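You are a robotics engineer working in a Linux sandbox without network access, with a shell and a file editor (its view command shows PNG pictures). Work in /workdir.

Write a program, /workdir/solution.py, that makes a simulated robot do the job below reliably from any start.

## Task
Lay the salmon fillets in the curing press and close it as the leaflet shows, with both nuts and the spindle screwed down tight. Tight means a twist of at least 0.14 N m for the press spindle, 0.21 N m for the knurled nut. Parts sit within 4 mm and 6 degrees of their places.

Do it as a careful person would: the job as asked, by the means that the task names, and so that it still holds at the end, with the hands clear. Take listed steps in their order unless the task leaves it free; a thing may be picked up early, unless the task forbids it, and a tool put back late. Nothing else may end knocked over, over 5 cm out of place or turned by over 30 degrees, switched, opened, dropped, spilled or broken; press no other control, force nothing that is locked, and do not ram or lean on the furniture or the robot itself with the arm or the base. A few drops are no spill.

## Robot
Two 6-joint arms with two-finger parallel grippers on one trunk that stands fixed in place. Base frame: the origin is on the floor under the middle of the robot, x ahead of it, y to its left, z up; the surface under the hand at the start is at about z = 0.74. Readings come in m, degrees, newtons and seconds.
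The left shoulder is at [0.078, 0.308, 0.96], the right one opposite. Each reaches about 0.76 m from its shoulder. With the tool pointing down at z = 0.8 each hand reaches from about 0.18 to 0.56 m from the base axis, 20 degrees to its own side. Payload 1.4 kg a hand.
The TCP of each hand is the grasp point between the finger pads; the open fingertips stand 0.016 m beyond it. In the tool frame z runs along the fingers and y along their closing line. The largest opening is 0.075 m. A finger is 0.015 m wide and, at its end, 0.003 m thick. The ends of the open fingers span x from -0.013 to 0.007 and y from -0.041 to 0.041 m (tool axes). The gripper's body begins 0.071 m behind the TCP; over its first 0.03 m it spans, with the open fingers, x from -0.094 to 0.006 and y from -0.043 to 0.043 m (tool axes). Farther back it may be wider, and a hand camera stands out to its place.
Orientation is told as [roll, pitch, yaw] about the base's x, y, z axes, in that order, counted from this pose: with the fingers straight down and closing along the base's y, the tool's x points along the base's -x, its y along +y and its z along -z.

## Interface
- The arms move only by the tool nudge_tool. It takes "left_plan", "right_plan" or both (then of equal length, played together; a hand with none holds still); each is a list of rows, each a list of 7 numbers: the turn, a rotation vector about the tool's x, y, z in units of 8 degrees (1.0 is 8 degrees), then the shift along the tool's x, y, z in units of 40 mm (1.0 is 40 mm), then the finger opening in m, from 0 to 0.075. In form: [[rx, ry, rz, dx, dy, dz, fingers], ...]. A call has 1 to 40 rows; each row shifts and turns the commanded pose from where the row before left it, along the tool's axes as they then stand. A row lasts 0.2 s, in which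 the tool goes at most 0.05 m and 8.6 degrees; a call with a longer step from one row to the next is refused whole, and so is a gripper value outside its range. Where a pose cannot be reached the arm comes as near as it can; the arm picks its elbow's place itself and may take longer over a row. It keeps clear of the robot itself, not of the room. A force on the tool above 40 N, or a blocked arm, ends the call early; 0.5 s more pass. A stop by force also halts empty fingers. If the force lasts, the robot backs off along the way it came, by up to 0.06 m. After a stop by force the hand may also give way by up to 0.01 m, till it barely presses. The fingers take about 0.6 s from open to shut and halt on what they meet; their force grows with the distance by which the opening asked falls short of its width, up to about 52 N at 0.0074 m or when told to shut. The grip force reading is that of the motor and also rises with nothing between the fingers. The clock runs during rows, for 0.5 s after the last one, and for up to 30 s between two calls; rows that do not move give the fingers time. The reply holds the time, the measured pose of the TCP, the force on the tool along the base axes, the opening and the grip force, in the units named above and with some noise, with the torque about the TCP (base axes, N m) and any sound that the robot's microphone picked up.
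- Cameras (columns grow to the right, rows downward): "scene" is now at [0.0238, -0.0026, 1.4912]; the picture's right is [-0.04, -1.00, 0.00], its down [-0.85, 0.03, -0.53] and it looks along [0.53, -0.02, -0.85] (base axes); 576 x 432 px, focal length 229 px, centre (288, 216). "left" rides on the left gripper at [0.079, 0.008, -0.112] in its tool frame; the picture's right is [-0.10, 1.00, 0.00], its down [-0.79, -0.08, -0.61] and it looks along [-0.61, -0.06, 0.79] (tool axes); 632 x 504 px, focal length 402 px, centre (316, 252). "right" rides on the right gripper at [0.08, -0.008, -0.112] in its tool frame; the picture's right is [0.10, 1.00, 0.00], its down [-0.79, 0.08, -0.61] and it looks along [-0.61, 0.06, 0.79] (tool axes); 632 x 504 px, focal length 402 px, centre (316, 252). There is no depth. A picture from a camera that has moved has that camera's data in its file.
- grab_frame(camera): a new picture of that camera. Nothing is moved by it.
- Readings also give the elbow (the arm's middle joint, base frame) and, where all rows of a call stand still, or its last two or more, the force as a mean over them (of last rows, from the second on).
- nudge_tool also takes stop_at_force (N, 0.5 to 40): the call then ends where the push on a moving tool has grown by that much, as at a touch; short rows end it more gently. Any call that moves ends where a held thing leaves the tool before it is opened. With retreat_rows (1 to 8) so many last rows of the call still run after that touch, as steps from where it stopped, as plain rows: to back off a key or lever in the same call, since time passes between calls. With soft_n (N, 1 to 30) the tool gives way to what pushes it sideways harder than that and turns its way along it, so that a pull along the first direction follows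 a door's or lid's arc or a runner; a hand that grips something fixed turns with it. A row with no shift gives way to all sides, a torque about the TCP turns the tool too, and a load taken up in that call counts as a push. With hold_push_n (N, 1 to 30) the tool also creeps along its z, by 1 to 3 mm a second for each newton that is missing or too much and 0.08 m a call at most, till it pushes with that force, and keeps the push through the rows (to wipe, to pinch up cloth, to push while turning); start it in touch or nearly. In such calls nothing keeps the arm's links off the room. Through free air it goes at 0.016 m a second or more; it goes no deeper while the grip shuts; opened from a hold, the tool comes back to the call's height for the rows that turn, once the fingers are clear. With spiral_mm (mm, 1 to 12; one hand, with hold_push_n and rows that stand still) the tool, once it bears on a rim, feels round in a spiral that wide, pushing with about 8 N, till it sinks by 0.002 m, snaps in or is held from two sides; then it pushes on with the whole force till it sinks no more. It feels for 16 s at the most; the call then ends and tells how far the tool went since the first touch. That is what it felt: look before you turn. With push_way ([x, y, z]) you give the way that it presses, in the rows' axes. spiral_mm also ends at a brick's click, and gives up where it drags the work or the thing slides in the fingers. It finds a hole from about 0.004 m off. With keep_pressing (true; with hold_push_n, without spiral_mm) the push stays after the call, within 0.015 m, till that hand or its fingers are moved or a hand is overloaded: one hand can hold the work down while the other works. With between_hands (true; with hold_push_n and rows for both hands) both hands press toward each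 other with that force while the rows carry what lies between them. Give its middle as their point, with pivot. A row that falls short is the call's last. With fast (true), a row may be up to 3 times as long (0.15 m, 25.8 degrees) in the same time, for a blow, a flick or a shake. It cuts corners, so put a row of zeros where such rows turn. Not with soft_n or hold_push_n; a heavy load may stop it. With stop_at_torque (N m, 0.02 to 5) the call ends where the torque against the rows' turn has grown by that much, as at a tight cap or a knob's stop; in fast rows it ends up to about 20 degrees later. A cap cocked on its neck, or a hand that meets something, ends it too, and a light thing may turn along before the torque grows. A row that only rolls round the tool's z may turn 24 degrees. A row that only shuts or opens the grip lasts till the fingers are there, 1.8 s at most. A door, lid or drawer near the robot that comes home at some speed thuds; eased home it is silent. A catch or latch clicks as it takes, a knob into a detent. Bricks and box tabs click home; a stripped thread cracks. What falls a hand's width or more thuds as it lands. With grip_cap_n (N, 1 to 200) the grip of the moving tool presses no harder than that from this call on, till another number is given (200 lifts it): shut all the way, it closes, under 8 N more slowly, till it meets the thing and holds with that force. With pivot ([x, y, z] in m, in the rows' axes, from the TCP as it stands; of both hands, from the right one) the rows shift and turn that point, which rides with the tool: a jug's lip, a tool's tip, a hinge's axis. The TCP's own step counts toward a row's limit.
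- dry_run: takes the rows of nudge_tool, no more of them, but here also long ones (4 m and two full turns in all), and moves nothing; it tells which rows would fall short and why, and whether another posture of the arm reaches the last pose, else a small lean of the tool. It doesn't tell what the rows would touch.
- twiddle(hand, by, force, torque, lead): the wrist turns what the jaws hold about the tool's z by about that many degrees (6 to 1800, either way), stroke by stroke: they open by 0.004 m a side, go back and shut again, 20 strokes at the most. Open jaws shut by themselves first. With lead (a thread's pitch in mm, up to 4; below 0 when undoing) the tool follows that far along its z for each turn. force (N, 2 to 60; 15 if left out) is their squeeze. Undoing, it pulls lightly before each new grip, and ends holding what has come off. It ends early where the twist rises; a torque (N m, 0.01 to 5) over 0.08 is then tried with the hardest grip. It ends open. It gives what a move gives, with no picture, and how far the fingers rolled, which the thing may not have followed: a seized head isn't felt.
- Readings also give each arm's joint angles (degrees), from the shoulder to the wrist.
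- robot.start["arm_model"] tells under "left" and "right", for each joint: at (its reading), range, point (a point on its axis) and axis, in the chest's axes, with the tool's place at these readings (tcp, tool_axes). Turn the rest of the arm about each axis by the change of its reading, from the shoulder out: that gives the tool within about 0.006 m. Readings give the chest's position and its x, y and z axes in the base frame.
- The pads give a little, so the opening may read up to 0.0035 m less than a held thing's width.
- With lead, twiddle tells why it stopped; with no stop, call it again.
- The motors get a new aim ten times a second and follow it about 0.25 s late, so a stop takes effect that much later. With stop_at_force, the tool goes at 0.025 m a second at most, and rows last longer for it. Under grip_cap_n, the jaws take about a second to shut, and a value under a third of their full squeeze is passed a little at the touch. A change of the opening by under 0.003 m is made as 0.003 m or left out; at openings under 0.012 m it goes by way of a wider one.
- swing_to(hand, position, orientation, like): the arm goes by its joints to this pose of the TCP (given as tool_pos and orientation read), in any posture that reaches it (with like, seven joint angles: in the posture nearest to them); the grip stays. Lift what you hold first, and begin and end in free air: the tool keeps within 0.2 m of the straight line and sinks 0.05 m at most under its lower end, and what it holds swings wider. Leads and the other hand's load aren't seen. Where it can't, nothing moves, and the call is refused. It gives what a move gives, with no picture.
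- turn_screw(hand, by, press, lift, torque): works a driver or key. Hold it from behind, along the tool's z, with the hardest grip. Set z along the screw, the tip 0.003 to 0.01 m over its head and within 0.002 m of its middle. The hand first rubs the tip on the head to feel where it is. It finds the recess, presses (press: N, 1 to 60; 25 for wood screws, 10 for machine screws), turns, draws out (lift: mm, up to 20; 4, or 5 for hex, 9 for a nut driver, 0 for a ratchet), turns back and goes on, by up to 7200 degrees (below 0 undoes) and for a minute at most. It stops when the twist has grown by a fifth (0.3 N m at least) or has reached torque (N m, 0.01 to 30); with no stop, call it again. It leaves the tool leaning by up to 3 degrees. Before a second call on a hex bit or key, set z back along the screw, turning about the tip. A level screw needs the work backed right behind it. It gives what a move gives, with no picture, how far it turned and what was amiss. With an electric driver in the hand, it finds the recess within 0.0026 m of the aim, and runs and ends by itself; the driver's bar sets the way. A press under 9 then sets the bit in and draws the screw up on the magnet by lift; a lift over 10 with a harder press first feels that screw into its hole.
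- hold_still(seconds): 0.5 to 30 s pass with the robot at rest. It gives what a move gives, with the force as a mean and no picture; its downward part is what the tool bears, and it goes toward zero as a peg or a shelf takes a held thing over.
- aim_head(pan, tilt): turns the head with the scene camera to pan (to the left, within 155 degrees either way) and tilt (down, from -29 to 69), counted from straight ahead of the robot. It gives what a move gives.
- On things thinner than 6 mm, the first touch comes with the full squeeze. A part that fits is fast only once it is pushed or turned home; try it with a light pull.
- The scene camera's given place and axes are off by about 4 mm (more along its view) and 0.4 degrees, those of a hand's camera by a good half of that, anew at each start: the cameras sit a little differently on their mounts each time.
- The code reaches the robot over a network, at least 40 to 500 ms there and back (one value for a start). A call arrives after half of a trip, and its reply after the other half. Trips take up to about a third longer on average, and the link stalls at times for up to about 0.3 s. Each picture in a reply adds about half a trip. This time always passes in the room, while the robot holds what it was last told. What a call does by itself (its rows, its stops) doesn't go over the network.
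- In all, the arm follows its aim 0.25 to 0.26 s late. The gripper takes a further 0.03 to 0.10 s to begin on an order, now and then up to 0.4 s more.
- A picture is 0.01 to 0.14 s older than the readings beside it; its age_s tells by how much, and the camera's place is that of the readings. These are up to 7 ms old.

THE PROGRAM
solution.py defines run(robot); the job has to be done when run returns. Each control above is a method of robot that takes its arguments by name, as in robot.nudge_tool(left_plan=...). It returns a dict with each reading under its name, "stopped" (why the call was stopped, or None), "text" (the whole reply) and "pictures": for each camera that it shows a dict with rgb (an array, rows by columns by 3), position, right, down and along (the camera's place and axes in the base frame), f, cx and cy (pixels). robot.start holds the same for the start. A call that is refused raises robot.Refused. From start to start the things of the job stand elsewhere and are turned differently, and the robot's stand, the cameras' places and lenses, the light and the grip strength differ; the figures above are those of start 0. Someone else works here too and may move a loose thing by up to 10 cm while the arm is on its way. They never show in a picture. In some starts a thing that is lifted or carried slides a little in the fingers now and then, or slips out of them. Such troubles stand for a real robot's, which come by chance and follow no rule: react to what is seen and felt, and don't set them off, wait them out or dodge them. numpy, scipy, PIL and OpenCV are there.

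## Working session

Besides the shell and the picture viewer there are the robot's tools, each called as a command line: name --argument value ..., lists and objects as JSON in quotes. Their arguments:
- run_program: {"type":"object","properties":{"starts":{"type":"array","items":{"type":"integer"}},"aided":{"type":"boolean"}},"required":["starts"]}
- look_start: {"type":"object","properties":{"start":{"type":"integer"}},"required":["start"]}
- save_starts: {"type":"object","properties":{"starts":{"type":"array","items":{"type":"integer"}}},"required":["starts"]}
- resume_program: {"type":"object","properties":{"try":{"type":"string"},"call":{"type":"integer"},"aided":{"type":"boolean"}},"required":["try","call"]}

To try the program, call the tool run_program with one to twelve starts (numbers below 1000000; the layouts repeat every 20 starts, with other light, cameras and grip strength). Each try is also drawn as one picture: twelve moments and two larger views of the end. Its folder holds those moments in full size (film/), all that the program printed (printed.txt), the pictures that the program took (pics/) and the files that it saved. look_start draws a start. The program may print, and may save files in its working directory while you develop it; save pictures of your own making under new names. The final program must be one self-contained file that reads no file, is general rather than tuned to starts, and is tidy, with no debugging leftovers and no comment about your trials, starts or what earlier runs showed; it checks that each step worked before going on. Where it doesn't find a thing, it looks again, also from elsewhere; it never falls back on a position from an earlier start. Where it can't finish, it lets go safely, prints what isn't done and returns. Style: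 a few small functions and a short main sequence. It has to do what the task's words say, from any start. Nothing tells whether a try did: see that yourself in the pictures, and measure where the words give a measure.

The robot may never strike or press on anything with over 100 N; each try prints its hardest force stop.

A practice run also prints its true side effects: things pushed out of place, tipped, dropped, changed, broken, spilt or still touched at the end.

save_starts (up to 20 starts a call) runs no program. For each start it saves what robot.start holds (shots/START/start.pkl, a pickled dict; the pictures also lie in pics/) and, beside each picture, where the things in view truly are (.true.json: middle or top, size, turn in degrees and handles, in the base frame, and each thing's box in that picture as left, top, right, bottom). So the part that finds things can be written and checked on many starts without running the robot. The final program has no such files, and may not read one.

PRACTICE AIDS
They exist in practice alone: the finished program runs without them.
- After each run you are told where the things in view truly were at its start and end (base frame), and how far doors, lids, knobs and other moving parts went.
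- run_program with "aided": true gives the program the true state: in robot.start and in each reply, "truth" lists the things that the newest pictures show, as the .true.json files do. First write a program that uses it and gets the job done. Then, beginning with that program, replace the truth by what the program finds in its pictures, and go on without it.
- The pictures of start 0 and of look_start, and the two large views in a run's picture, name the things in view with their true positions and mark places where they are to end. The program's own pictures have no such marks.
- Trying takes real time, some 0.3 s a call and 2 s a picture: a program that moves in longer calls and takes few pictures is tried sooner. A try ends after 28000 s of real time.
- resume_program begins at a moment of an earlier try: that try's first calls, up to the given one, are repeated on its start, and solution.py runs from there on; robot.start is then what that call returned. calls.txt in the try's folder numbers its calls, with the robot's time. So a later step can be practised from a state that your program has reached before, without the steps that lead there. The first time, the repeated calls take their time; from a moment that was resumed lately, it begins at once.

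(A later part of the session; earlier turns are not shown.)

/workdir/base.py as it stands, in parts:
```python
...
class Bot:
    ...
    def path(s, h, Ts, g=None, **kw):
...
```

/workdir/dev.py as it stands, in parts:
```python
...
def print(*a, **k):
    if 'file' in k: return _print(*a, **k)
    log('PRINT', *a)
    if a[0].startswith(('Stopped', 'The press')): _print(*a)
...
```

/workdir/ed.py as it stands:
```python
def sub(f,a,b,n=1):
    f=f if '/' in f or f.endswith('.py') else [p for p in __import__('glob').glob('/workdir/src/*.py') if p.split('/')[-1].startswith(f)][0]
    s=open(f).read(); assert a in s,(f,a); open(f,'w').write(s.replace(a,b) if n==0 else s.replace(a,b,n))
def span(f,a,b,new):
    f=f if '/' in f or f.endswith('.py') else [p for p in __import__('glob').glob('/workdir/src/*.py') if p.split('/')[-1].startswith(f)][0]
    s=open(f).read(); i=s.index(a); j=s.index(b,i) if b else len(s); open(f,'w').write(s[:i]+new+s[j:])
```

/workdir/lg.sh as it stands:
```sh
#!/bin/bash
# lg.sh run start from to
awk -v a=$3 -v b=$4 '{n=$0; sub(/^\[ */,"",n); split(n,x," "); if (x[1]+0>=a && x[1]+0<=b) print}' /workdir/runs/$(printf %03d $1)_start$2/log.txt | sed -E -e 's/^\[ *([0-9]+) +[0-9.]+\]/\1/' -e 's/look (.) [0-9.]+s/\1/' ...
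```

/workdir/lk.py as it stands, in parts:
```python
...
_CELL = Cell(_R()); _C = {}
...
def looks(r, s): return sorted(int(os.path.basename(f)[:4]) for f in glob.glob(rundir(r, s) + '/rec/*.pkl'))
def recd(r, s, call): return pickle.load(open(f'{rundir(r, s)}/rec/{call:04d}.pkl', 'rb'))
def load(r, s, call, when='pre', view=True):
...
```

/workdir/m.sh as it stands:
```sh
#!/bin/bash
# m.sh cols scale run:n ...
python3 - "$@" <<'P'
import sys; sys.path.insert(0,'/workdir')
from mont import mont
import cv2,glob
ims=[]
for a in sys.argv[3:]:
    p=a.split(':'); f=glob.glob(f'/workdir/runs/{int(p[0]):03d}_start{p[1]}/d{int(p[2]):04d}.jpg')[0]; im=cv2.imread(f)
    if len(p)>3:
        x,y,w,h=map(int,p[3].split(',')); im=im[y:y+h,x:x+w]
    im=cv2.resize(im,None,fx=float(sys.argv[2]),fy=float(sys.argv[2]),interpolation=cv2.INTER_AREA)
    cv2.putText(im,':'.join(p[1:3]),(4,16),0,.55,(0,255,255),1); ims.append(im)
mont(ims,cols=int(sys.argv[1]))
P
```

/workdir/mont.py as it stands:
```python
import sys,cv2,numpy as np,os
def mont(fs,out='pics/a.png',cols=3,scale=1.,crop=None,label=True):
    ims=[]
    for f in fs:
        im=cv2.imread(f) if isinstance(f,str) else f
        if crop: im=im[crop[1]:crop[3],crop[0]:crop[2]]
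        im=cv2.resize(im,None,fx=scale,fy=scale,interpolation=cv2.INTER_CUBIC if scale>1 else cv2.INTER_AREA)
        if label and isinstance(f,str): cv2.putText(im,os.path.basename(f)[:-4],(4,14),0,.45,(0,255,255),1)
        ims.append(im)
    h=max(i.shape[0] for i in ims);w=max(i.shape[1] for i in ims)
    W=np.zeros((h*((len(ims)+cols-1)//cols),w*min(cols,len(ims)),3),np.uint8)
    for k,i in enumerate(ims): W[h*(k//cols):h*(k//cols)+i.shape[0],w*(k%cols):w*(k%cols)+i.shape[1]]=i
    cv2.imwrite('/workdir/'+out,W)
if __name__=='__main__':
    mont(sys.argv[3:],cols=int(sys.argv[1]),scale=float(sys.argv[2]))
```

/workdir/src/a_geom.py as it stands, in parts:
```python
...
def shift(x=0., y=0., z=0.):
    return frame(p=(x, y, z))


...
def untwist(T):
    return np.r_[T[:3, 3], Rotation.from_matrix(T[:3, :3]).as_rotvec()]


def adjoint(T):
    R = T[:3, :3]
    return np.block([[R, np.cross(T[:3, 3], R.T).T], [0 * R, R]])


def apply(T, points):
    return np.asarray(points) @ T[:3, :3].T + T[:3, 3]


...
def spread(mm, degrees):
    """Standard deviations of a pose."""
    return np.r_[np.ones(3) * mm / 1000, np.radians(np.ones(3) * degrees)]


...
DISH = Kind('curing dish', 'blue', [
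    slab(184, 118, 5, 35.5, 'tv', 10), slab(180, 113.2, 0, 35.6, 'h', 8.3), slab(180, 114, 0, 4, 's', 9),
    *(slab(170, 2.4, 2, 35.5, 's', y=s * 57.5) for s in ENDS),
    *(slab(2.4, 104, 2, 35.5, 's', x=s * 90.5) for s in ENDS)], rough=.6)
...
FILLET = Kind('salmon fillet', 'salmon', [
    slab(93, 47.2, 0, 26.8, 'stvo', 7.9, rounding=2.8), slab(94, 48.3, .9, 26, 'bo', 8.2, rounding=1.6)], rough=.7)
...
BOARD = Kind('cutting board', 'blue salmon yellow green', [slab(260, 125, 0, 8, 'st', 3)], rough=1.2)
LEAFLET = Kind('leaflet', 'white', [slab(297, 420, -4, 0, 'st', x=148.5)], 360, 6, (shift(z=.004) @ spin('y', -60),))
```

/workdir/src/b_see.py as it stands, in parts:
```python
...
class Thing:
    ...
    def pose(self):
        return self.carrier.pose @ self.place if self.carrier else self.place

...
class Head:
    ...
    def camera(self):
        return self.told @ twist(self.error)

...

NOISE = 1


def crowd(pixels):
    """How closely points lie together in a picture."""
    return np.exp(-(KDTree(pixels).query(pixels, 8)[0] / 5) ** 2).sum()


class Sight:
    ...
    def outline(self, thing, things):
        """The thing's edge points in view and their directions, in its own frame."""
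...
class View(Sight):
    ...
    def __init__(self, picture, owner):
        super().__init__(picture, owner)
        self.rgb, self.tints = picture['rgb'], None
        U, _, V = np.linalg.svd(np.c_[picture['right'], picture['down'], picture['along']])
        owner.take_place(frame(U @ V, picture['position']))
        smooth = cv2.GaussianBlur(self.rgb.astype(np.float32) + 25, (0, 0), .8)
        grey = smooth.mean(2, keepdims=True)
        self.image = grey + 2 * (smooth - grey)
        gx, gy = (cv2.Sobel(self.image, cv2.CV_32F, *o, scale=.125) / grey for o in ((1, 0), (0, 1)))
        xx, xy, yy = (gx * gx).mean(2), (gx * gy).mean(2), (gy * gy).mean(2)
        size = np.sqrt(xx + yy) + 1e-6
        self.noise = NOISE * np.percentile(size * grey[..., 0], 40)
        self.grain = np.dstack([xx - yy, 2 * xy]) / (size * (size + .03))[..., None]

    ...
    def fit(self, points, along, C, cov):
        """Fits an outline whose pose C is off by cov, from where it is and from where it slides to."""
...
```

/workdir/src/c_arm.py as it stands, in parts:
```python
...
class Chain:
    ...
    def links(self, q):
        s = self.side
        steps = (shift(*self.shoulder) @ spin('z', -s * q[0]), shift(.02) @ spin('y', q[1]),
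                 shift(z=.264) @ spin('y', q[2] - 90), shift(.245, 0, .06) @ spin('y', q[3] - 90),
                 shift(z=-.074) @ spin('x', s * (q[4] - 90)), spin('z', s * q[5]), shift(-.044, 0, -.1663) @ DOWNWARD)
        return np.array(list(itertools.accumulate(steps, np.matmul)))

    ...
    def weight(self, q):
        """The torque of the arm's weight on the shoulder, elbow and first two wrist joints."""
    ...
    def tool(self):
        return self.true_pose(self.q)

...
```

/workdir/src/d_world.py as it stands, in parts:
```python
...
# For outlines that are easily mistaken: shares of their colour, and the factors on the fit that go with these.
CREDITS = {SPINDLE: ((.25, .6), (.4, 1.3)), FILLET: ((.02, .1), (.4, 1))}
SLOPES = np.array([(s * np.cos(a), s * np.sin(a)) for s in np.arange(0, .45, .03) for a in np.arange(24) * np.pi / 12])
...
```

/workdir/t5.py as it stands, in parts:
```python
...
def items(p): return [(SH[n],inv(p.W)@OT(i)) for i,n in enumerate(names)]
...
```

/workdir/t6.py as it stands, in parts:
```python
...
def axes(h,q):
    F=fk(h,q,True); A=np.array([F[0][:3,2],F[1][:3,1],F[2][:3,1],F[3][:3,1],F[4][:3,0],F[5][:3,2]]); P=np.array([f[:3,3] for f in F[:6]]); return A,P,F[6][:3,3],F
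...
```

```bash
cd /workdir && python3 - <<'EOF'
from ed import *
sub('b_', "NOISE = 1\n\n\ndef crowd(", "def crowd(")
sub('b_', "self.noise = NOISE * np", "self.noise = 1.3 * np")
sub('d_', "(.4, 1.3)), FILLET", "(.4, 1)), FILLET")
EOF
./lg.sh 30 13 500 745 | grep -v -E "view|trim" | cut -c1-150 | awk 'NR<=34 || /PRINT|TAKE|SPOT|PULL/' | head -50
```

```text
503 r w37.8 beam 0.66 err[13 33 1] tilt 1/0 inhand [-9.5 0.2 32.5]
507 r w37.8 beam 0.70 err[-4 37 -0] tilt 1/2 inhand [-9.6 0.1 32.4] off [-2.1 -2.3 49.7] turn -0.3 lean 0.6
509 r w37.8 beam 0.71 err[-4 37 -0] tilt 1/2 inhand [-9.7 0 32.4] off [-2 -2.4 49.6] turn -0.4 lean 0.6
510 l w74.7 beam 0.76 err[-3 37 0] tilt 1/2 inhand [-9.8 -0.2 32.2] off [-1.8 -2.7 50.1] turn -0.3 lean 1.5
515 r w37.8 beam 0.70 err[-3 39 -1] tilt 2/2 inhand [-9.7 -0.2 32.3] off [0.9 -5.1 50.6] turn -0.4 lean 2.2 | low: plate0.3
516 l w74.7 beam 0.73 err[-3 39 -1] tilt 2/2 inhand [-9.8 -0.3 32.2] off [0.9 -5.7 51.1] turn -0.3 lean 2.4
518 r w37.8 beam 0.74 err[-3 39 -0] tilt 2/2 inhand [-10 -0.2 32.1] off [0.3 -1.3 46.6] turn -0.1 lean 2.4 | low: nut0.5
519 l w74.7 beam 0.68 err[-3 39 -1] tilt 3/2 inhand [-9.8 -0.3 32.3] off [0.2 -1.2 46.2] turn -0.1 lean 2.6
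520 creep [-1.3 -0.2 -11.5] went [1.5 0.4 -10.2] F [-0.2 -0.4 -4.2] -> [8.5 4.4 0.1]
521 r w37.8 beam 0.70 err[-2 37 -2] tilt 3/3 inhand [-9.6 -0.3 32.4] off [0.6 -2.8 36.2] turn -0.2 lean 3.0
522 l w74.7 beam 0.72 err[-2 37 -2] tilt 3/3 inhand [-9.6 -0.3 32.4] off [0.7 -2.9 36.1] turn -0.1 lean 2.9
524 r w37.8 beam 0.77 err[-2 38 2] tilt 2/2 inhand [-9.8 -0.3 32.2] off [-0.4 -5.7 47.5] turn -0.3 lean 2.4 | low: nut0.2
525 l w74.7 beam 0.79 err[-3 38 1] tilt 2/2 inhand [-9.9 -0.3 32.6] off [0.3 -5.7 47 ] turn -0.2 lean 2.3
528 r w37.8 beam 0.78 err[-4 39 0] tilt 2/2 inhand [-9.8 -0.3 32.5] off [0.4 -0.9 45.2] turn -0.1 lean 1.7
529 l w74.7 beam 0.75 err[-4 39 1] tilt 2/2 inhand [-10 -0.3 32.3] off [0.2 -1.4 45.9] turn -0.1 lean 1.7
532 creep [1 0.6 -10.5] went [3.6 0.7 -6.5] F [-1 -0.9 -3.7] -> [-7.8 -4.4 -3.4]
533 r w37.7 beam 0.65 err[-3 39 -1] tilt 1/1 inhand [-9.1 -0.2 32.7] off [0.7 -2.7 36.3] turn 0.1 lean 0.5
534 l w74.7 beam 0.68 err[-3 38 -0] tilt 0/1 inhand [-9.3 -0.3 32.6] off [0.2 -3.1 36.7] turn 0.1 lean 0.5
536 r w37.7 beam 0.73 err[-2 39 1] tilt 2/1 inhand [-9.4 -0.3 32.6] off [-1.2 -2.2 43.8] turn 0.0 lean 1.5
537 l w74.7 beam 0.76 err[-2 38 0] tilt 2/1 inhand [-9.3 -0.3 32.6] off [-1.4 -2.2 43.3] turn 0.1 lean 1.7
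539 creep [-1.4 0 -12 ] went [0.5 0.4 -9.6] F [6.3 1.9 -1.6] -> [-0.3 -0.1 -1.6]
540 r w37.7 beam 0.68 err[-4 39 -2] tilt 1/1 inhand [-8.2 -0.2 33.1] off [-0.5 -1.3 34 ] turn -0.2 lean 1.0
541 l w74.7 beam 0.67 err[-3 39 -1] tilt 1/1 inhand [-8.3 -0.2 33.1] off [-0.1 -1.7 34.6] turn 0.1 lean 0.9
543 r w37.7 beam 0.68 err[-3 39 1] tilt 2/2 inhand [-8.3 -0.1 33.1] off [-0.7 0.7 43.8] turn 0.0 lean 1.6
544 l w74.7 beam 0.69 err[-2 39 1] tilt 2/2 inhand [-8.3 -0.1 33.1] off [-0.8 0.3 43.7] turn 0.1 lean 1.7
546 creep [0.3 0 -12.2] went [1.8 0.7 -7.7] F [5.5 2 -2 ] -> [6.9 2.9 2.3]
547 r w37.7 beam 0.67 err[-3 39 1] tilt 2/2 inhand [-8.3 -0.1 33.1] off [0.3 -2.5 38.6] turn -0.0 lean 1.5
548 l w74.7 beam 0.68 err[-2 39 1] tilt 2/2 inhand [-8.3 -0.1 33.1] off [-0.2 -3.3 38.4] turn 0.1 lean 1.6
550 r w37.7 beam 0.72 err[-3 40 1] tilt 2/2 inhand [-8.3 -0.1 33.2] off [0.2 -1.5 47.8] turn 0.0 lean 1.9
551 l w74.7 beam 0.73 err[-2 40 1] tilt 2/2 inhand [-8.4 -0.1 33.2] off [0.1 -2.1 47.6] turn 0.0 lean 1.9
555 creep [0 -0.1 -12 ] went [3.4 1.8 -7.3] F [3.6 2 1 ] -> [2.3 0.7 -0.2]
556 r w37.7 beam 0.69 err[-2 39 1] tilt 2/2 inhand [-8.4 -0.1 33.3] off [3.3 -2.1 38.8] turn 0.4 lean 1.7
557 l w74.7 beam 0.65 err[-2 39 1] tilt 2/2 inhand [-8.4 -0.1 33.3] off [3.1 -2.4 38.5] turn 0.4 lean 1.8
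559 r w37.7 beam 0.75 err[-1 38 1] tilt 2/2 inhand [-8.6 -0.1 33.3] off [-0.6 -1 45.8] turn -0.1 lean 2.0
589 PRINT press beam: the press beam does not go on
592 SPOT [622.8 -159.7 740 ] 14 3s
607 PRINT press beam: the press beam has moved
609 TAKE beam [587.2 -128.5 737.8] right cost 2.6 tilt 30 swing 0 open 51 at [-50 0 11]
735 PRINT press beam: the press beam does not go on
740 PRINT press beam: the right arm has no clear way
744 PRINT press beam: the right arm has no clear way
```

```bash
cd /workdir && ./lg.sh 30 13 484 503 | grep -v -E "trim" | cut -c1-110; ./lg.sh 30 11 524 640 | grep -E "PRINT|TAKE|PULL|SPOT|^[0-9]+ . w" | grep -v inhand | cut -c1-105 | sed 's/PRINT press beam: the press beam//' | head -42
```

```text
485 r w0.0 beam 0.97 err[-0 -1 -0] tilt 0/0 | low: dish0.5
489 view r beam dist 0.28 az -127 el 22 2s
491 r w74.6 beam 0.76 err[13 35 -0] tilt 1/0 | low: fillet0.1
491 TAKE beam [573.1 -137.8 739.9] right cost 2.2 tilt 38 swing 0 open 51 at [-25 0 11]
493 r w50.6 beam 0.79 err[13 35 -0] tilt 0/0
495 r w50.4 beam 0.73 err[14 35 -0] tilt 0/0 | low: fillet0.3
503 r w37.8 beam 0.66 err[13 33 1] tilt 1/0 inhand [-9.5 0.2 32.5]
526 l w74.9 beam 0.95 err[1 -1 -0] tilt 0/0 | low: rack0.5 nut0.3
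526 TAKE beam [600.1 -55.2 739.9] right cost 1.9 tilt 30 swing 0 open 51 at [-25 0 11]
529 r w51.2 beam 0.97 err[33 -11 -0] tilt 0/0 | low: plate0.2 collar0.1 collar0.2 rack0.3 leafle0.3
529  has moved
531 r w74.9 beam 0.95 err[9 8 -0] tilt 0/0 | low: rack0.4 nut0.4
531  has moved
533 r w74.9 beam 0.85 err[9 8 -0] tilt 0/0 | low: plate0.4 rack0.5 nut0.3
533 TAKE beam [600.1 -56.5 739.9] right cost 1.9 tilt 38 swing 0 open 51 at [-25 0 11]
536 r w51.2 beam 0.98 err[18 6 -0] tilt 0/0 | low: plate0.3 collar0.5 collar0.4 cap0.5 rack0.2
536  has moved
539 r w74.9 beam 0.94 err[9 10 -0] tilt 0/0 | low: plate0.4 rack0.5
539  has moved
541 r w74.9 beam 0.97 err[9 10 -0] tilt 0/0
541 TAKE beam [600.1 -54.5 740 ] right cost 1.9 tilt 38 swing 0 open 51 at [-25 0 11]
544 r w51.2 beam 0.96 err[18 6 -0] tilt 0/0 | low: collar0.5 collar0.4
544  has moved
547 r w74.9 beam 0.94 err[9 10 -0] tilt 0/0 | low: rack0.5
547  has moved
549 r w74.9 beam 0.97 err[9 10 -0] tilt 0/0 | low: rack0.4
549 TAKE beam [600.4 -54.5 740 ] right cost 2.2 tilt 30 swing 0 open 51 at [-25 0 11]
551 r w51.2 beam 0.85 err[32 -7 -0] tilt 0/0 | low: rack0.4 collar0.4 collar0.4 cap0.5
551  has moved
553 r w74.9 beam 0.96 err[19 -3 -0] tilt 0/0 | low: rack0.2 lemon0.0
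553  has moved
555 r w74.9 beam 0.96 err[19 -2 -0] tilt 0/0 | low: base0.4 rack0.3 lemon0.2 cucumb0.1
555 TAKE beam [600.1 -54.8 740 ] right cost 1.9 tilt 38 swing 0 open 51 at [-25 0 11]
557 r w51.2 beam 0.98 err[24 -6 -0] tilt 0/0 | low: plate0.5 base0.5 rack0.4
561 r w51.2 beam 0.91 err[24 -7 -0] tilt 0/0 | low: collar0.5 plate0.4
621 l w74.9 beam 0.90 err[1 -1 0] tilt 0/0 off [-0.1 -0.6 -0.1] turn -0.2 lean 0.4 | low: rack0.4 lemon0.
624 r w74.6 beam 0.93 err[0 -1 0] tilt 0/0 off [0.4 -0.5 0.2] turn 0.0 lean 0.3 | low: rack0.4 lemon0.1 c
628 l w74.9 collar 0.88 err[4 1 -0] tilt 0/0
628 TAKE collar [621.3 247 739.9] left cost 3.7 tilt 45 swing 0 open 41 at [0 0 5.2]
630 l w41.9 collar 0.79 err[4 0 -0] tilt 0/0
636 l w41.9 collar 0.64 err[4 0 -0] tilt 0/0 | low: collar0.4
```

```bash
cd /workdir && cat > t61.py <<'EOF'
from lk import *
r,s=int(sys.argv[1]),int(sys.argv[2])
for c in [c for c in looks(r,s) if int(sys.argv[3])<=c<=int(sys.argv[4])]:
    o=[]
    for when in ('pre','post'):
        cell,arm,v,R=load(r,s,c,when,False); o.append((cell.base.pose,cell.stock[6].pose,arm.tool))
    print(c,arm.name[0],*[(n,(untwist(inv(a)@b)*[1e3,1e3,1e3,57,57,57]).round(0).astype(int).tolist()) for n,a,b in zip(('base','beam','tool'),*o)],'base share',round(R['shares'].get(0,-1),2))
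EOF
python3 t61.py 30 11 526 547; ./m.sh 3 .35 30:11:529 30:11:531 30:11:536
```

```text
526 l ('base', [1, 0, 0, 0, 0, 0]) ('beam', [0, 0, 0, 0, 0, 0]) ('tool', [-1, 0, -1, 0, 0, 0]) base share 0.8
529 r ('base', [5, 12, 0, 0, 0, -1]) ('beam', [-6, -20, 0, 0, 0, -1]) ('tool', [2, -1, 2, 0, 0, 0]) base share 0.78
531 r ('base', [-4, -3, 0, 0, 0, -4]) ('beam', [5, 19, 0, 0, 0, 0]) ('tool', [0, 0, -1, 0, 0, 0]) base share 0.74
533 r ('base', [0, 0, 0, 0, 0, 0]) ('beam', [0, 0, 0, 0, 0, 0]) ('tool', [0, -1, 0, 0, 0, 0]) base share 0.87
536 r ('base', [0, 0, 0, 0, 0, 0]) ('beam', [-2, -9, 0, 0, 0, 0]) ('tool', [0, 0, 0, 0, 0, 0]) base share 0.72
539 r ('base', [0, 0, 0, 0, 0, 0]) ('beam', [4, 9, 0, 0, 0, 0]) ('tool', [0, -1, -1, 0, 0, 0]) base share 0.94
541 r ('base', [0, 0, 0, 0, 0, 0]) ('beam', [0, 0, 0, 0, 0, 0]) ('tool', [0, 0, 0, 0, 0, 0]) base share 0.96
544 r ('base', [0, 0, 0, 0, 0, 0]) ('beam', [-4, -8, 0, 0, 0, 0]) ('tool', [0, 0, 1, 0, 0, 0]) base share 0.76
547 r ('base', [0, 0, 0, 0, 0, 0]) ('beam', [4, 8, 0, 0, 0, 0]) ('tool', [0, -1, -1, 0, 0, 0]) base share 0.88
```

View /workdir/pics/a.png

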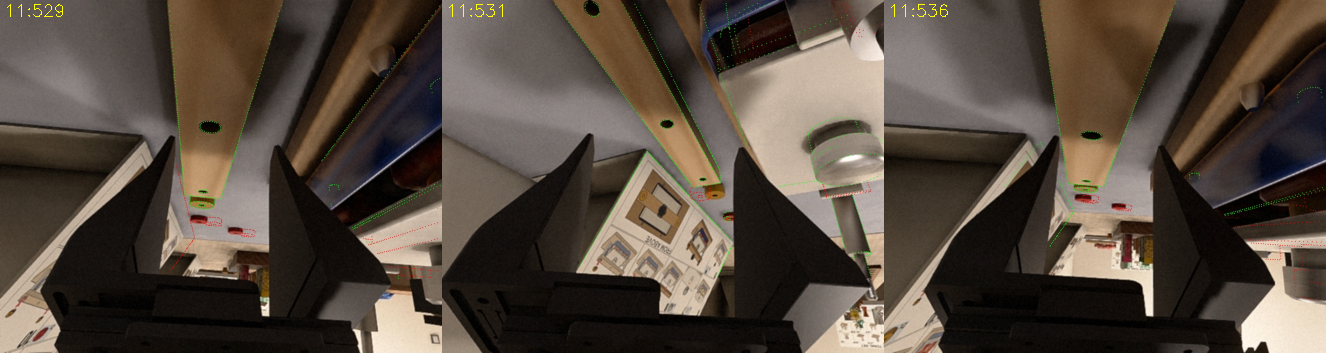

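```bash
cd /workdir && awk '$1>=524 && $1<=560' runs/030_start11/lag.txt | cut -d' ' -f1,2,6-11,15-23 | head -16; cat > t62.py <<'EOF'
from lk import *
r,s,ref=int(sys.argv[1]),int(sys.argv[2]),int(sys.argv[3])
for c in map(int,sys.argv[4:]):
    P=[(p.copy(),cc,k) for p,cc,k in recd(r,s,ref)['post']['things']]
    cell,arm,v,R=load(r,s,c,'pre'); w=cell.world
    for t,(p,_,_) in zip(cell.stock,P): t.place=p
    for it in range(2):
        O=[(apply(t.pose,a),b@t.pose[:3,:3].T) for t in w.things if t.kind.rough<.5 for a,b in [v.outline(t,w.things)]]
        T=inv(arm.tool); pts=apply(T,np.vstack([o[0] for o in O])); al=np.vstack([o[1] for o in O])@T[:3,:3].T
        f=v.fit(pts,al,inv(arm.mount),np.diag(spread(8 if it==0 else 2,2 if it==0 else .5)**2)); arm.error[16:]-=f.error
    print(c,arm.q.round(0),'share %.2f'%f.share,'rest',(arm.error[16:]*[1e3,1e3,1e3,57,57,57]).round(1))
print(np.degrees(arm.error[:10]).round(2),np.degrees(np.sqrt(np.diag(w.belief.cov)[arm.at[:10]])).round(2))
EOF
python3 t62.py 30 11 526 529 533 536 541 544 551 557 561
```

```text
524 r -0.04 0.69 -1.13 0.56 0.58 -0.03 -51.0 -10.0 101.0 75.0 91.0 -6.0 1.5 -2.5 2.8
525 l -0.0 -0.25 0.97 -0.74 -0.11 -0.03 15.0 42.0 87.0 25.0 56.0 -45.0 -4.2 0.1 1.1
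527 l 0.24 0.3 -0.53 -0.23 -0.4 0.24 -45.0 -4.0 97.0 81.0 93.0 0.0 0.4 -0.3 -1.6
528 r 0.08 -3.3 7.5 -2.62 -0.35 0.26 19.0 77.0 22.0 63.0 64.0 -68.0 -4.6 -1.2 1.9
530 r 0.19 0.17 -0.08 -1.68 -0.33 0.17 17.0 47.0 65.0 46.0 75.0 -41.0 7.7 1.5 0.9
532 r 0.19 -0.4 1.07 -1.51 -0.17 0.01 18.0 44.0 71.0 43.0 75.0 -41.0 8.0 3.6 0.6
534 r 0.16 -0.5 0.61 -0.22 -1.08 -0.73 17.0 67.0 38.0 57.0 56.0 -68.0 -8.9 0.2 -0.4
535 r 0.23 -0.75 0.92 -1.08 -0.33 0.84 16.0 68.0 43.0 50.0 56.0 -69.0 0.9 0.9 0.8
537 r 0.09 -0.37 -0.0 0.43 -0.14 0.05 16.0 67.0 36.0 58.0 56.0 -70.0 0.9 0.6 -1.6
538 r 0.18 0.0 -0.56 -0.04 -0.37 -0.02 18.0 45.0 70.0 43.0 75.0 -41.0 5.5 0.5 0.0
540 r 0.34 -0.11 -0.16 0.12 0.01 0.09 18.0 44.0 72.0 41.0 75.0 -41.0 7.3 1.9 -0.2
542 r 0.15 0.8 -1.6 1.13 -1.02 -0.95 17.0 66.0 39.0 55.0 56.0 -68.0 -8.3 -1.7 0.1
543 r 0.06 -0.35 0.04 -0.07 -0.12 0.25 17.0 68.0 43.0 50.0 55.0 -69.0 0.4 -0.5 1.3
545 r 0.16 0.13 -0.2 0.58 -0.08 0.12 17.0 67.0 37.0 57.0 55.0 -69.0 -5.4 -0.6 -0.2
546 r 0.06 0.27 -0.69 0.32 -0.12 0.16 18.0 45.0 69.0 43.0 75.0 -41.0 8.2 1.3 -1.0
548 r 0.09 0.08 0.14 -0.31 0.01 -0.12 19.0 43.0 71.0 42.0 75.0 -41.0 7.2 2.8 -1.0
529 [ 19.  78.  20.  64.  63. -68.] share 0.71 rest [ 4.  19.5  2.   0.2 -0.6 -0.6]
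533 [ 18.  44.  71.  43.  75. -41.] share 0.77 rest [ 1.1 -1.1 -0.5  0.2 -0.   0. ]
536 [ 16.  68.  43.  51.  56. -69.] share 0.79 rest [-2.1  7.5  2.3 -1.  -0.1  0.3]
541 [ 18.  44.  72.  42.  75. -41.] share 0.80 rest [ 0.9 -0.8 -0.6  0.2 -0.   0.1]
544 [ 17.  68.  43.  50.  55. -69.] share 0.82 rest [-1.8  7.3  2.3 -1.1 -0.2  0.5]
551 [ 19.  74.  29.  61.  63. -68.] share 0.70 rest [ 5.3 14.9  1.2  0.3 -0.4 -0.4]
557 [ 17.  68.  43.  49.  56. -68.] share 0.76 rest [ 1.5  7.5 -0.9 -0.2 -0.4 -0.1]
561 [ 16.  72.  43.  46.  56. -68.] share 0.76 rest [-3.2  7.7  3.4 -0.5 -0.1  0.2]
[ 0.1   0.77 -0.21  3.47 -1.19  3.4   0.05  0.09  0.33  0.98] [0.47 0.14 0.15 0.11 0.04 0.04 0.01 0.03 0.07 0.13]
```

```bash
cd /workdir && for c in 528 530 535 550; do grep -a -A1 -E "^$c " runs/030_start11/calls_full.txt | tr '|' '\n' | grep -E "^[0-9]|right_(tool|ori|joint|force|elbow)|chest pos|short|stop" | tr '\n' ' ' | cut -c1-420; echo; done; python3 - <<'EOF'
import sys; sys.path.insert(0,'/workdir')
from lk import *
for c in (526,529,533,536):
    R=recd(30,11,c); cell,arm,v,_=load(30,11,c,'pre',False)
    print(c,[(x['name'][-5:],x['centre'],x['yaw']) for x in R['truth'] if x['name'] in('press base','press beam')],'tool',arm.tool[:3,3],'y',arm.tool[:3,1],'base',cell.base.pose[:2,3],'beam',cell.stock[6].pose[:2,3])
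EOF
```

```text
528 nudge_tool {'right_plan': 24}   right_tool_pos: [0.6047, -0.0719, 0.8056]   right_orientation: [-9.0, -30.7, 93.9]   right_force: [-4.6, -1.2, 1.9]   right_joint angles: [19.1, 77.6, 0.0, 21.0, 63.1, 63.6, -68.0]   right_elbow: [0.323, -0.2091, 1.0171]   chest position: [-0.0, 0.0001, 0.9601]  

530 nudge_tool {'right_plan': 8}   right_tool_pos: [0.554, -0.1308, 0.8695]   right_orientation: [-4.4, -26.1, 62.3]   right_force: [7.7, 1.5, 0.9]   right_joint angles: [17.3, 46.6, 0.0, 65.1, 46.2, 75.2, -41.1]   right_elbow: [0.2621, -0.2368, 1.141]   chest position: [-0.0, 0.0001, 0.9601]  

535 nudge_tool {'right_plan': 5}   right_tool_pos: [0.5937, -0.0796, 0.7968]   right_orientation: [-7.6, -37.8, 94.2]   right_force: [0.9, 0.9, 0.8]   right_joint angles: [16.4, 68.5, 0.0, 42.7, 50.6, 55.5, -69.5]   right_elbow: [0.315, -0.2249, 1.0571]   chest position: [-0.0, 0.0001, 0.9601]  

550 nudge_tool {'right_plan': 8}   right_tool_pos: [0.5936, -0.0736, 0.7995]   right_orientation: [-6.6, -30.5, 92.8]   right_force: [-4.3, -1.3, -0.4]   right_joint angles: [19.1, 74.2, 0.0, 28.8, 60.6, 63.1, -67.9]   right_elbow: [0.3192, -0.2102, 1.0319]   chest position: [-0.0, 0.0001, 0.9601]  

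526 [(' base', [0.464, -0.065, 0.822], -88.0), (' beam', [0.593, -0.056, 0.75], -94.0)] tool [0.5282 0.1074 0.8425] y [ 0.9289  0.3704 -0.0001] base [ 0.4698 -0.0651] beam [ 0.6001 -0.0551]
529 [(' base', [0.464, -0.065, 0.822], -88.0), (' beam', [0.593, -0.056, 0.75], -94.0)] tool [ 0.6081 -0.0825  0.7986] y [-0.9979  0.0557 -0.0331] base [ 0.4699 -0.0646] beam [ 0.6001 -0.0552]
533 [(' base', [0.464, -0.065, 0.822], -88.0), (' beam', [0.593, -0.056, 0.75], -94.0)] tool [ 0.5452 -0.1326  0.8615] y [-0.8574  0.5147  0.0077] base [ 0.461 -0.064] beam [ 0.6004 -0.0561]
536 [(' base', [0.464, -0.065, 0.822], -88.0), (' beam', [0.593, -0.056, 0.75], -94.0)] tool [ 0.5974 -0.0899  0.7903] y [-0.9988  0.0491  0.0027] base [ 0.4609 -0.0638] beam [ 0.6001 -0.0565]
```

```bash
cd /workdir && cat > t63.py <<'EOF'
from lk import *
D={}
for r,S in ((30,(5,6,7,10,11,12,13,14,16,17,18,19)),(26,(4,8,15))):
  for s in S:
    for c in looks(r,s)[6:]:
        cell,arm,_,R=load(r,s,c,'post',False); cam=arm.camera[:3,3]; E=[]
        for i,sh in R['shares'].items():
            t=cell.stock[i]
            if sh<.85 or t.held or t.kind in(LEAFLET,BOARD,FILLET,DISH): continue
            p=apply(t.pose,[0,0,t.kind.solids[:,6].max()/2]); d=[np.array(x['centre'])-p for x in R['truth'] if x['name']==t.kind.name]
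            if d and norm(e:=min(d,key=norm))<.035 and norm(p-cam)<.33: E.append((norm(p-cam),*e))
        if E:
            E=np.array(E); e=np.median(E[E[:,0]<E[:,0].min()+.06,1:],0)
            D.setdefault((s,arm.name),[]).append((c,arm.q.copy(),shift(*e)@arm.tool,arm.load is not None))
pickle.dump(D,open('armdata.pkl','wb'))
EOF
python3 t63.py; cat > t64.py <<'EOF'
import os; os.environ['OMP_NUM_THREADS']=os.environ['OPENBLAS_NUM_THREADS']='1'
from lk import *
import lk
from scipy.optimize import least_squares
from multiprocessing import Pool
D=pickle.load(open('armdata.pkl','rb')); A={a.name:a for a in lk._CELL.arms}
def jac(a,q):
    L=a.links(q); return adjoint(shift(*-L[6][:3,3]))@a.axes(L)
def job(key):
    a=A[key[1]]; d=D[key]; keep=[]
    for x in d:
        if all(abs(x[1]-y[1]).max()>6 for y in keep): keep.append(x)
    keep=[x for i,x in enumerate(keep) if x[1][2]<50 or i%2==0]
    Q=np.array([x[1] for x in keep]); W=[a.weight(q) for q in Q]; J=[jac(a,q) for q in Q]; out={}
    for lam in (0,.03,.04,.05,.06,.08):
        P=[j.T@inv(j@j.T+lam**2*np.eye(6)) for j in J]
        def res(x,raw=False):
            o=[]
            for (c,q,T,l),w,p in zip(keep,W,P):
                dq=x[:6]+np.r_[0,x[6:10]*w,0]+(p[:,:3]@x[10:13] if lam else 0); M=a.links(q+np.degrees(dq))[6]
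                if not lam: M=shift(*x[10:13])@M
                o.append(np.r_[(T-M)[:3,3]*1000,np.degrees(untwist(T@inv(M))[3:]-x[13:16])])
            if raw: return np.array(o)
            return np.r_[(np.array(o)/[1,1,1,.25,.25,.25]).ravel(),x/np.r_[a.SIGMA[:10],.02,.02,.02,.005,.005,.005]]
        x=least_squares(res,out[.03][0] if .03 in out else np.zeros(16),loss='soft_l1',x_scale=.01,max_nfev=12).x; out[lam]=x,res(x,True)
    return key,Q,out
if __name__=='__main__':
    F=Pool(2).map(job,sorted(D),1); pickle.dump(F,open('armfit.pkl','wb'))
    Q=np.vstack([f[1] for f in F])
    for lam in F[0][2]:
        r=np.vstack([f[2][lam][1] for f in F]); n=norm(r[:,:3],axis=1); m=norm(r[:,3:],axis=1)
        print(lam,*[f'| q2 {lo}-{hi} n{k.sum()} {np.median(n[k]):.1f} {np.percentile(n[k],90):.1f} rot {np.median(m[k]):.2f}' for lo,hi in((0,33),(33,45),(45,70),(70,160)) for k in [(Q[:,2]>lo)&(Q[:,2]<=hi)]])
    for k,Q,o in F[:10]: x=o[.05][0]; print(k,np.degrees(x[:10]).round(2),(x[10:13]*1000).round(0))
EOF
time python3 t64.py
```

```text
0 | q2 0-33 n37 2.3 9.2 rot 0.27 | q2 33-45 n164 2.3 6.2 rot 0.21 | q2 45-70 n280 1.8 4.0 rot 0.21 | q2 70-160 n440 1.6 3.8 rot 0.20
0.03 | q2 0-33 n37 2.5 8.9 rot 0.34 | q2 33-45 n164 2.3 4.7 rot 0.26 | q2 45-70 n280 1.7 3.7 rot 0.22 | q2 70-160 n440 1.6 3.6 rot 0.22
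0.04 | q2 0-33 n37 2.9 9.8 rot 0.23 | q2 33-45 n164 2.3 4.7 rot 0.21 | q2 45-70 n280 1.7 3.2 rot 0.20 | q2 70-160 n440 1.5 3.2 rot 0.21
0.05 | q2 0-33 n37 3.0 10.1 rot 0.24 | q2 33-45 n164 2.4 4.8 rot 0.22 | q2 45-70 n280 1.8 3.4 rot 0.21 | q2 70-160 n440 1.5 3.3 rot 0.22
0.06 | q2 0-33 n37 3.1 10.4 rot 0.24 | q2 33-45 n164 2.5 5.0 rot 0.23 | q2 45-70 n280 1.8 3.6 rot 0.21 | q2 70-160 n440 1.6 3.3 rot 0.23
0.08 | q2 0-33 n37 3.2 10.6 rot 0.25 | q2 33-45 n164 2.6 5.3 rot 0.24 | q2 45-70 n280 1.9 4.0 rot 0.22 | q2 70-160 n440 1.7 3.3 rot 0.24
(4, 'left') [ 0.19 -0.23 -3.1  10.59 -1.16  0.87  0.03  0.28 -0.11  1.21] [ 30.   3. -11.]
(4, 'right') [-0.03  0.17  0.05 -0.67 -0.79  2.5   0.01  0.04  0.37  0.65] [-1. -4.  4.]
(5, 'left') [ 0.15 -0.54 -0.42  0.69  0.76  5.39  0.03  0.03  0.27  1.01] [ 1.  2. -1.]
(5, 'right') [ 0.36  0.38 -0.86 -0.06  0.01  7.21  0.03  0.08  0.18  0.78] [-2. -7.  4.]
(6, 'left') [-0.33 -0.19 -0.1   1.86 -1.66 -1.69  0.03  0.01  0.45  0.65] [9. 2. 0.]
(6, 'right') [ 0.66  1.07 -1.41 -1.47  1.3  -4.56 -0.08  0.32  0.2   0.84] [-6.  2.  6.]
(7, 'left') [ 0.71 -0.37  0.1   0.52  2.42 -1.5   0.03 -0.01  0.26  0.7 ] [ 2. -4.  1.]
(7, 'right') [ 0.76  0.36  0.6  -0.71  1.71  4.36  0.01  0.01  0.15  0.91] [ 3. -2.  7.]
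(8, 'left') [ 0.89 -0.31  0.24  0.44  2.34  0.67  0.02  0.07  0.32  0.28] [ 5. -2.  3.]
(8, 'right') [ 0.26 -0.16  0.3   0.58  1.04 -0.23  0.02 -0.01  0.31  0.38] [4. 3. 2.]
real	0m40.624s
user	1m16.111s
sys	0m0.135s
```

```bash
cd /workdir && cat > t65.py <<'EOF'
from lk import *
import lk
F=pickle.load(open('armfit.pkl','rb')); A={a.name:a for a in lk._CELL.arms}
for k,Q,o in sorted(F,key=lambda f:f[2][.04][0][10]):
    a=A[k[1]]; az=np.radians(-a.side*Q[:,0]); U=np.c_[np.cos(az),np.sin(az)]; x=o[.04][0]
    line=f'{k[0]}{k[1][0]} pitch {np.degrees(x[1:4].sum()):.1f} e {(x[10:13]*1000).round(0)}'
    for lam in (0,.04):
        r=o[lam][1]; rad=(r[:,:2]*U).sum(1); line+=f' | rms {np.sqrt((r[:,:3]**2).sum(1).mean()):.1f} '+' '.join(f'{q:.0f}:{v:.0f}' for q,v in sorted(zip(Q[:,2],rad))[:4])
    if abs(x[10])>.006: print(line)
EOF
python3 t65.py
```

```text
17l pitch -5.7 e [-21.  -4.   4.] | rms 3.3 32:6 43:3 44:3 47:-2 | rms 3.4 32:2 43:1 44:1 47:-2
11l pitch -4.2 e [-13.   0.   1.] | rms 4.2 33:3 38:3 39:-0 40:0 | rms 2.8 33:-1 38:-1 39:-2 40:-2
6r pitch -1.8 e [-7.  2.  5.] | rms 2.8 31:-2 32:-4 32:0 32:1 | rms 2.7 31:-2 32:-5 32:-2 32:-3
10l pitch 1.5 e [ 6.  3. -2.] | rms 1.7 21:-4 42:0 44:1 47:-0 | rms 1.5 21:0 42:1 44:1 47:-0
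14l pitch 1.3 e [7. 2. 0.] | rms 2.1 34:1 49:1 50:1 52:1 | rms 2.2 34:2 49:1 50:1 52:2
6l pitch 1.6 e [9. 2. 1.] | rms 1.7 31:-1 32:1 35:-1 42:1 | rms 1.9 31:2 32:3 35:1 42:2
16l pitch 1.9 e [ 9.  2. -1.] | rms 2.7 27:-3 34:-1 43:-2 49:-1 | rms 1.9 27:3 34:3 43:1 49:0
17r pitch 2.4 e [11. -0.  3.] | rms 2.7 30:-3 31:-2 36:-1 36:-2 | rms 2.5 30:2 31:2 36:3 36:2
12l pitch 2.2 e [11.  1. -1.] | rms 3.3 34:-1 36:-1 40:-1 44:-0 | rms 1.8 34:2 36:2 40:1 44:0
16r pitch 2.5 e [13. -1. -1.] | rms 2.7 30:1 36:-5 39:0 39:1 | rms 2.7 30:3 36:0 39:2 39:1
18l pitch 2.6 e [15. -2. -1.] | rms 4.6 27:-12 34:-3 34:-3 37:-11 | rms 3.3 27:-4 34:1 34:1 37:-6
19r pitch 3.4 e [16.  2. -1.] | rms 4.7 27:-13 34:-6 37:-3 43:-5 | rms 4.2 27:-4 34:1 37:1 43:0
11r pitch 4.8 e [20. -5.  1.] | rms 5.4 20:-15 29:3 33:-11 36:-1 | rms 4.6 20:-1 29:14 33:-1 36:2
4l pitch 7.2 e [ 29.   3. -11.] | rms 16.4 30:-9 40:-11 41:-9 41:-8 | rms 7.5 30:6 40:-3 41:1 41:1
```

```bash
cd /workdir && cat > t66.py <<'EOF'
from t64 import *
def dls(j,l): return j.T@inv(j@j.T+l*l*np.eye(len(j)))
def model(v,lam,a,q,w,j,x):
    dq=x[:6]+np.r_[0,x[6:10]*w,0]; e=x[10:13]
    if v=='shift': return shift(*e)@a.links(q+np.degrees(dq))[6]
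    if v=='dls': dq=dq+dls(j,lam)[:,:3]@e
    if v=='dls+own': dq=dq+dls(j,lam)[:,:3]@(e-j[:3]@x[:6])
    if v=='dls+pitch': dq=dq+dls(j,lam)[:,:3]@(e-j[:3,3]*x[3])
    if v=='rot': dq=dq-x[:6]+dls(j,lam)@np.r_[e,j[3:]@x[:6]]
    if v=='pos': dq=dq+dls(j[:3],lam)@e
    if v=='dlsafter': dq=dq+dls(jac(a,q+np.degrees(dq)),lam)[:,:3]@e
    if v=='iter':
        G=shift(*e)@a.links(q+np.degrees(dq))[6]
        for _ in range(3):
            M=a.links(q+np.degrees(dq))[6]; dq=dq+dls(jac(a,q+np.degrees(dq)),lam)@np.r_[(G-M)[:3,3],untwist(G@inv(M))[3:]]
    return a.links(q+np.degrees(dq))[6]
VS=[('shift',0),('dls',.04),('dls+own',.04),('dls+pitch',.04),('rot',.04),('pos',.04),('iter',.07)]
def job2(key):
    a=A[key[1]]; keep=[]
    for x in D[key]:
        if all(abs(x[1]-y[1]).max()>6 for y in keep): keep.append(x)
    Q=np.array([x[1] for x in keep]); W=[a.weight(q) for q in Q]; J=[jac(a,q) for q in Q]; out={}
    for v,lam in VS:
        def res(x,raw=False):
            o=np.array([np.r_[(T-M)[:3,3]*1000,np.degrees(untwist(T@inv(M))[3:]-x[13:16])] for (c,q,T,l),w,j in zip(keep,W,J) for M in [model(v,lam,a,q,w,j,x)]])
            return o if raw else np.r_[(o/[1,1,1,.25,.25,.25]).ravel(),x/np.r_[a.SIGMA[:10],.02,.02,.02,.005,.005,.005]]
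        x=least_squares(res,np.zeros(16),x_scale=.01,max_nfev=4).x
        f=least_squares(res,x,loss='soft_l1',x_scale=.01,max_nfev=10); out[v,lam]=f.x,res(f.x,True),f.cost
    return key,keep,out
if __name__=='__main__':
    F=Pool(2).map(job2,[(4,'left'),(11,'right'),(18,'left'),(17,'left'),(19,'right'),(11,'left')],1); pickle.dump(F,open('armfit2.pkl','wb'))
    for v in VS: print(v,*[f'{k[0]}{k[1][0]} {o[v][2]:.0f} {np.median(norm(o[v][1][:,:3],axis=1)):.1f}/{np.median(norm(o[v][1][:,3:],axis=1)):.2f} |' for k,_,o in F])
EOF
time python3 t66.py
```

```text
('shift', 0) 4l 409 6.4/0.32 | 11r 259 1.9/0.18 | 18l 98 1.5/0.19 | 17l 144 2.3/0.23 | 19r 186 1.5/0.19 | 11l 61 1.9/0.22 |
('dls', 0.04) 4l 372 5.8/0.34 | 11r 261 2.3/0.25 | 18l 99 1.6/0.28 | 17l 150 2.4/0.24 | 19r 178 1.6/0.23 | 11l 70 2.1/0.21 |
('dls+own', 0.04) 4l 649 9.2/0.44 | 11r 415 4.0/0.25 | 18l 156 3.2/0.24 | 17l 347 5.0/0.25 | 19r 279 2.6/0.22 | 11l 104 3.1/0.22 |
('dls+pitch', 0.04) 4l 581 8.6/0.33 | 11r 289 2.9/0.19 | 18l 111 1.9/0.21 | 17l 284 3.8/0.24 | 19r 252 2.1/0.20 | 11l 80 2.1/0.22 |
('rot', 0.04) 4l 648 9.1/0.46 | 11r 419 4.0/0.24 | 18l 156 3.2/0.25 | 17l 347 5.0/0.25 | 19r 280 2.6/0.22 | 11l 104 3.2/0.22 |
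('pos', 0.04) 4l 589 6.0/0.82 | 11r 614 3.3/0.97 | 18l 168 1.9/0.51 | 17l 249 3.0/0.47 | 19r 445 2.3/0.63 | 11l 103 2.1/0.41 |
('iter', 0.07) 4l 388 6.3/0.34 | 11r 225 2.1/0.21 | 18l 90 1.4/0.23 | 17l 141 2.2/0.22 | 19r 162 1.4/0.21 | 11l 68 2.0/0.21 |
real	0m51.865s
user	1m36.196s
sys	0m0.071s
```

```bash
cd /workdir && python3 - <<'EOF'
import sys; sys.path.insert(0,'/workdir')
from lk import *
import lk
F=pickle.load(open('armfit2.pkl','rb')); k,keep,o=F[0]; x,r,_=o['shift',0]; a=lk._CELL.arms[0]
print(np.degrees(x[:10]).round(2),(x[10:13]*1000).round(0))
for (c,q,T,l),rr in sorted(zip(keep,r),key=lambda z:z[0][1][2])[::2]:
    M=a.links(q)[6]; print(c,q.round(0).astype(int).tolist(),'L'*l,'raw',((T-M)[:3,3]*1000).round(0).astype(int).tolist(),'res',rr[:3].round(0).astype(int).tolist())
EOF
```

```text
[ 0.45 -1.11 -1.68  9.64 -1.19  0.7   0.08  0.22 -0.21  1.12] [ 28.   6. -11.]
1151 [40, 51, 30, 79, 121, 77]  raw [-9, 16, -17] res [-3, -6, 0]
239 [31, 58, 41, 74, 91, 57]  raw [-21, 10, -7] res [-13, -9, -2]
738 [44, 45, 43, 59, 91, 0]  raw [-8, 20, -21] res [-3, -6, -1]
279 [36, 53, 46, 62, 104, 30] L raw [-16, 17, -13] res [-8, -4, -1]
1155 [40, 43, 49, 76, 121, 77]  raw [-6, 19, -10] res [0, -5, 1]
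826 [20, 37, 59, 66, 91, 3] L raw [-15, 9, -9] res [-4, -3, -1]
846 [22, 39, 62, 64, 85, -49] L raw [-15, 12, -9] res [-4, -1, 0]
588 [19, 44, 68, 40, 74, 19]  raw [-15, 9, -14] res [-6, -2, 1]
597 [9, 44, 69, 39, 74, 19]  raw [-17, 3, -14] res [-8, -1, 0]
966 [14, 32, 75, 65, 89, 113]  raw [-11, 12, -11] res [-1, 3, 0]
672 [-1, 46, 78, 29, 74, 18]  raw [-12, -4, -14] res [-5, -2, 0]
754 [20, 25, 81, 46, 87, -11] L raw [-7, 12, -16] res [4, 0, 0]
854 [13, 16, 84, 52, 75, -39]  raw [2, 14, -15] res [13, 6, 1]
92 [50, 37, 87, 13, 123, 37] L raw [15, 25, -27] res [12, 4, 0]
288 [-28, 33, 92, 46, 91, -35]  raw [-2, -19, -3] res [-1, -2, 1]
112 [45, 23, 93, 37, 109, 44]  raw [9, 26, -18] res [12, 1, -1]
284 [-21, 24, 105, 28, 106, 1] L raw [-1, -15, -12] res [0, -1, 1]
209 [45, 34, 113, 24, 91, 67]  raw [11, 28, -7] res [10, 3, -1]
40 [-7, 31, 115, 25, 90, 79]  raw [-4, -2, -7] res [0, 2, 0]
130 [6, 3, 119, 28, 50, -58]  raw [0, 5, -16] res [7, 1, 1]
290 [-30, 24, 119, 10, 92, 4]  raw [1, -20, -14] res [-1, -3, 1]
820 [30, 28, 121, 12, 93, 12]  raw [1, 19, -8] res [5, 2, 0]
82 [14, 17, 133, -22, 101, 9]  raw [5, 10, -28] res [4, 6, 1]
814 [15, 7, 136, 11, 72, 14]  raw [0, 9, -12] res [5, 0, 0]
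```

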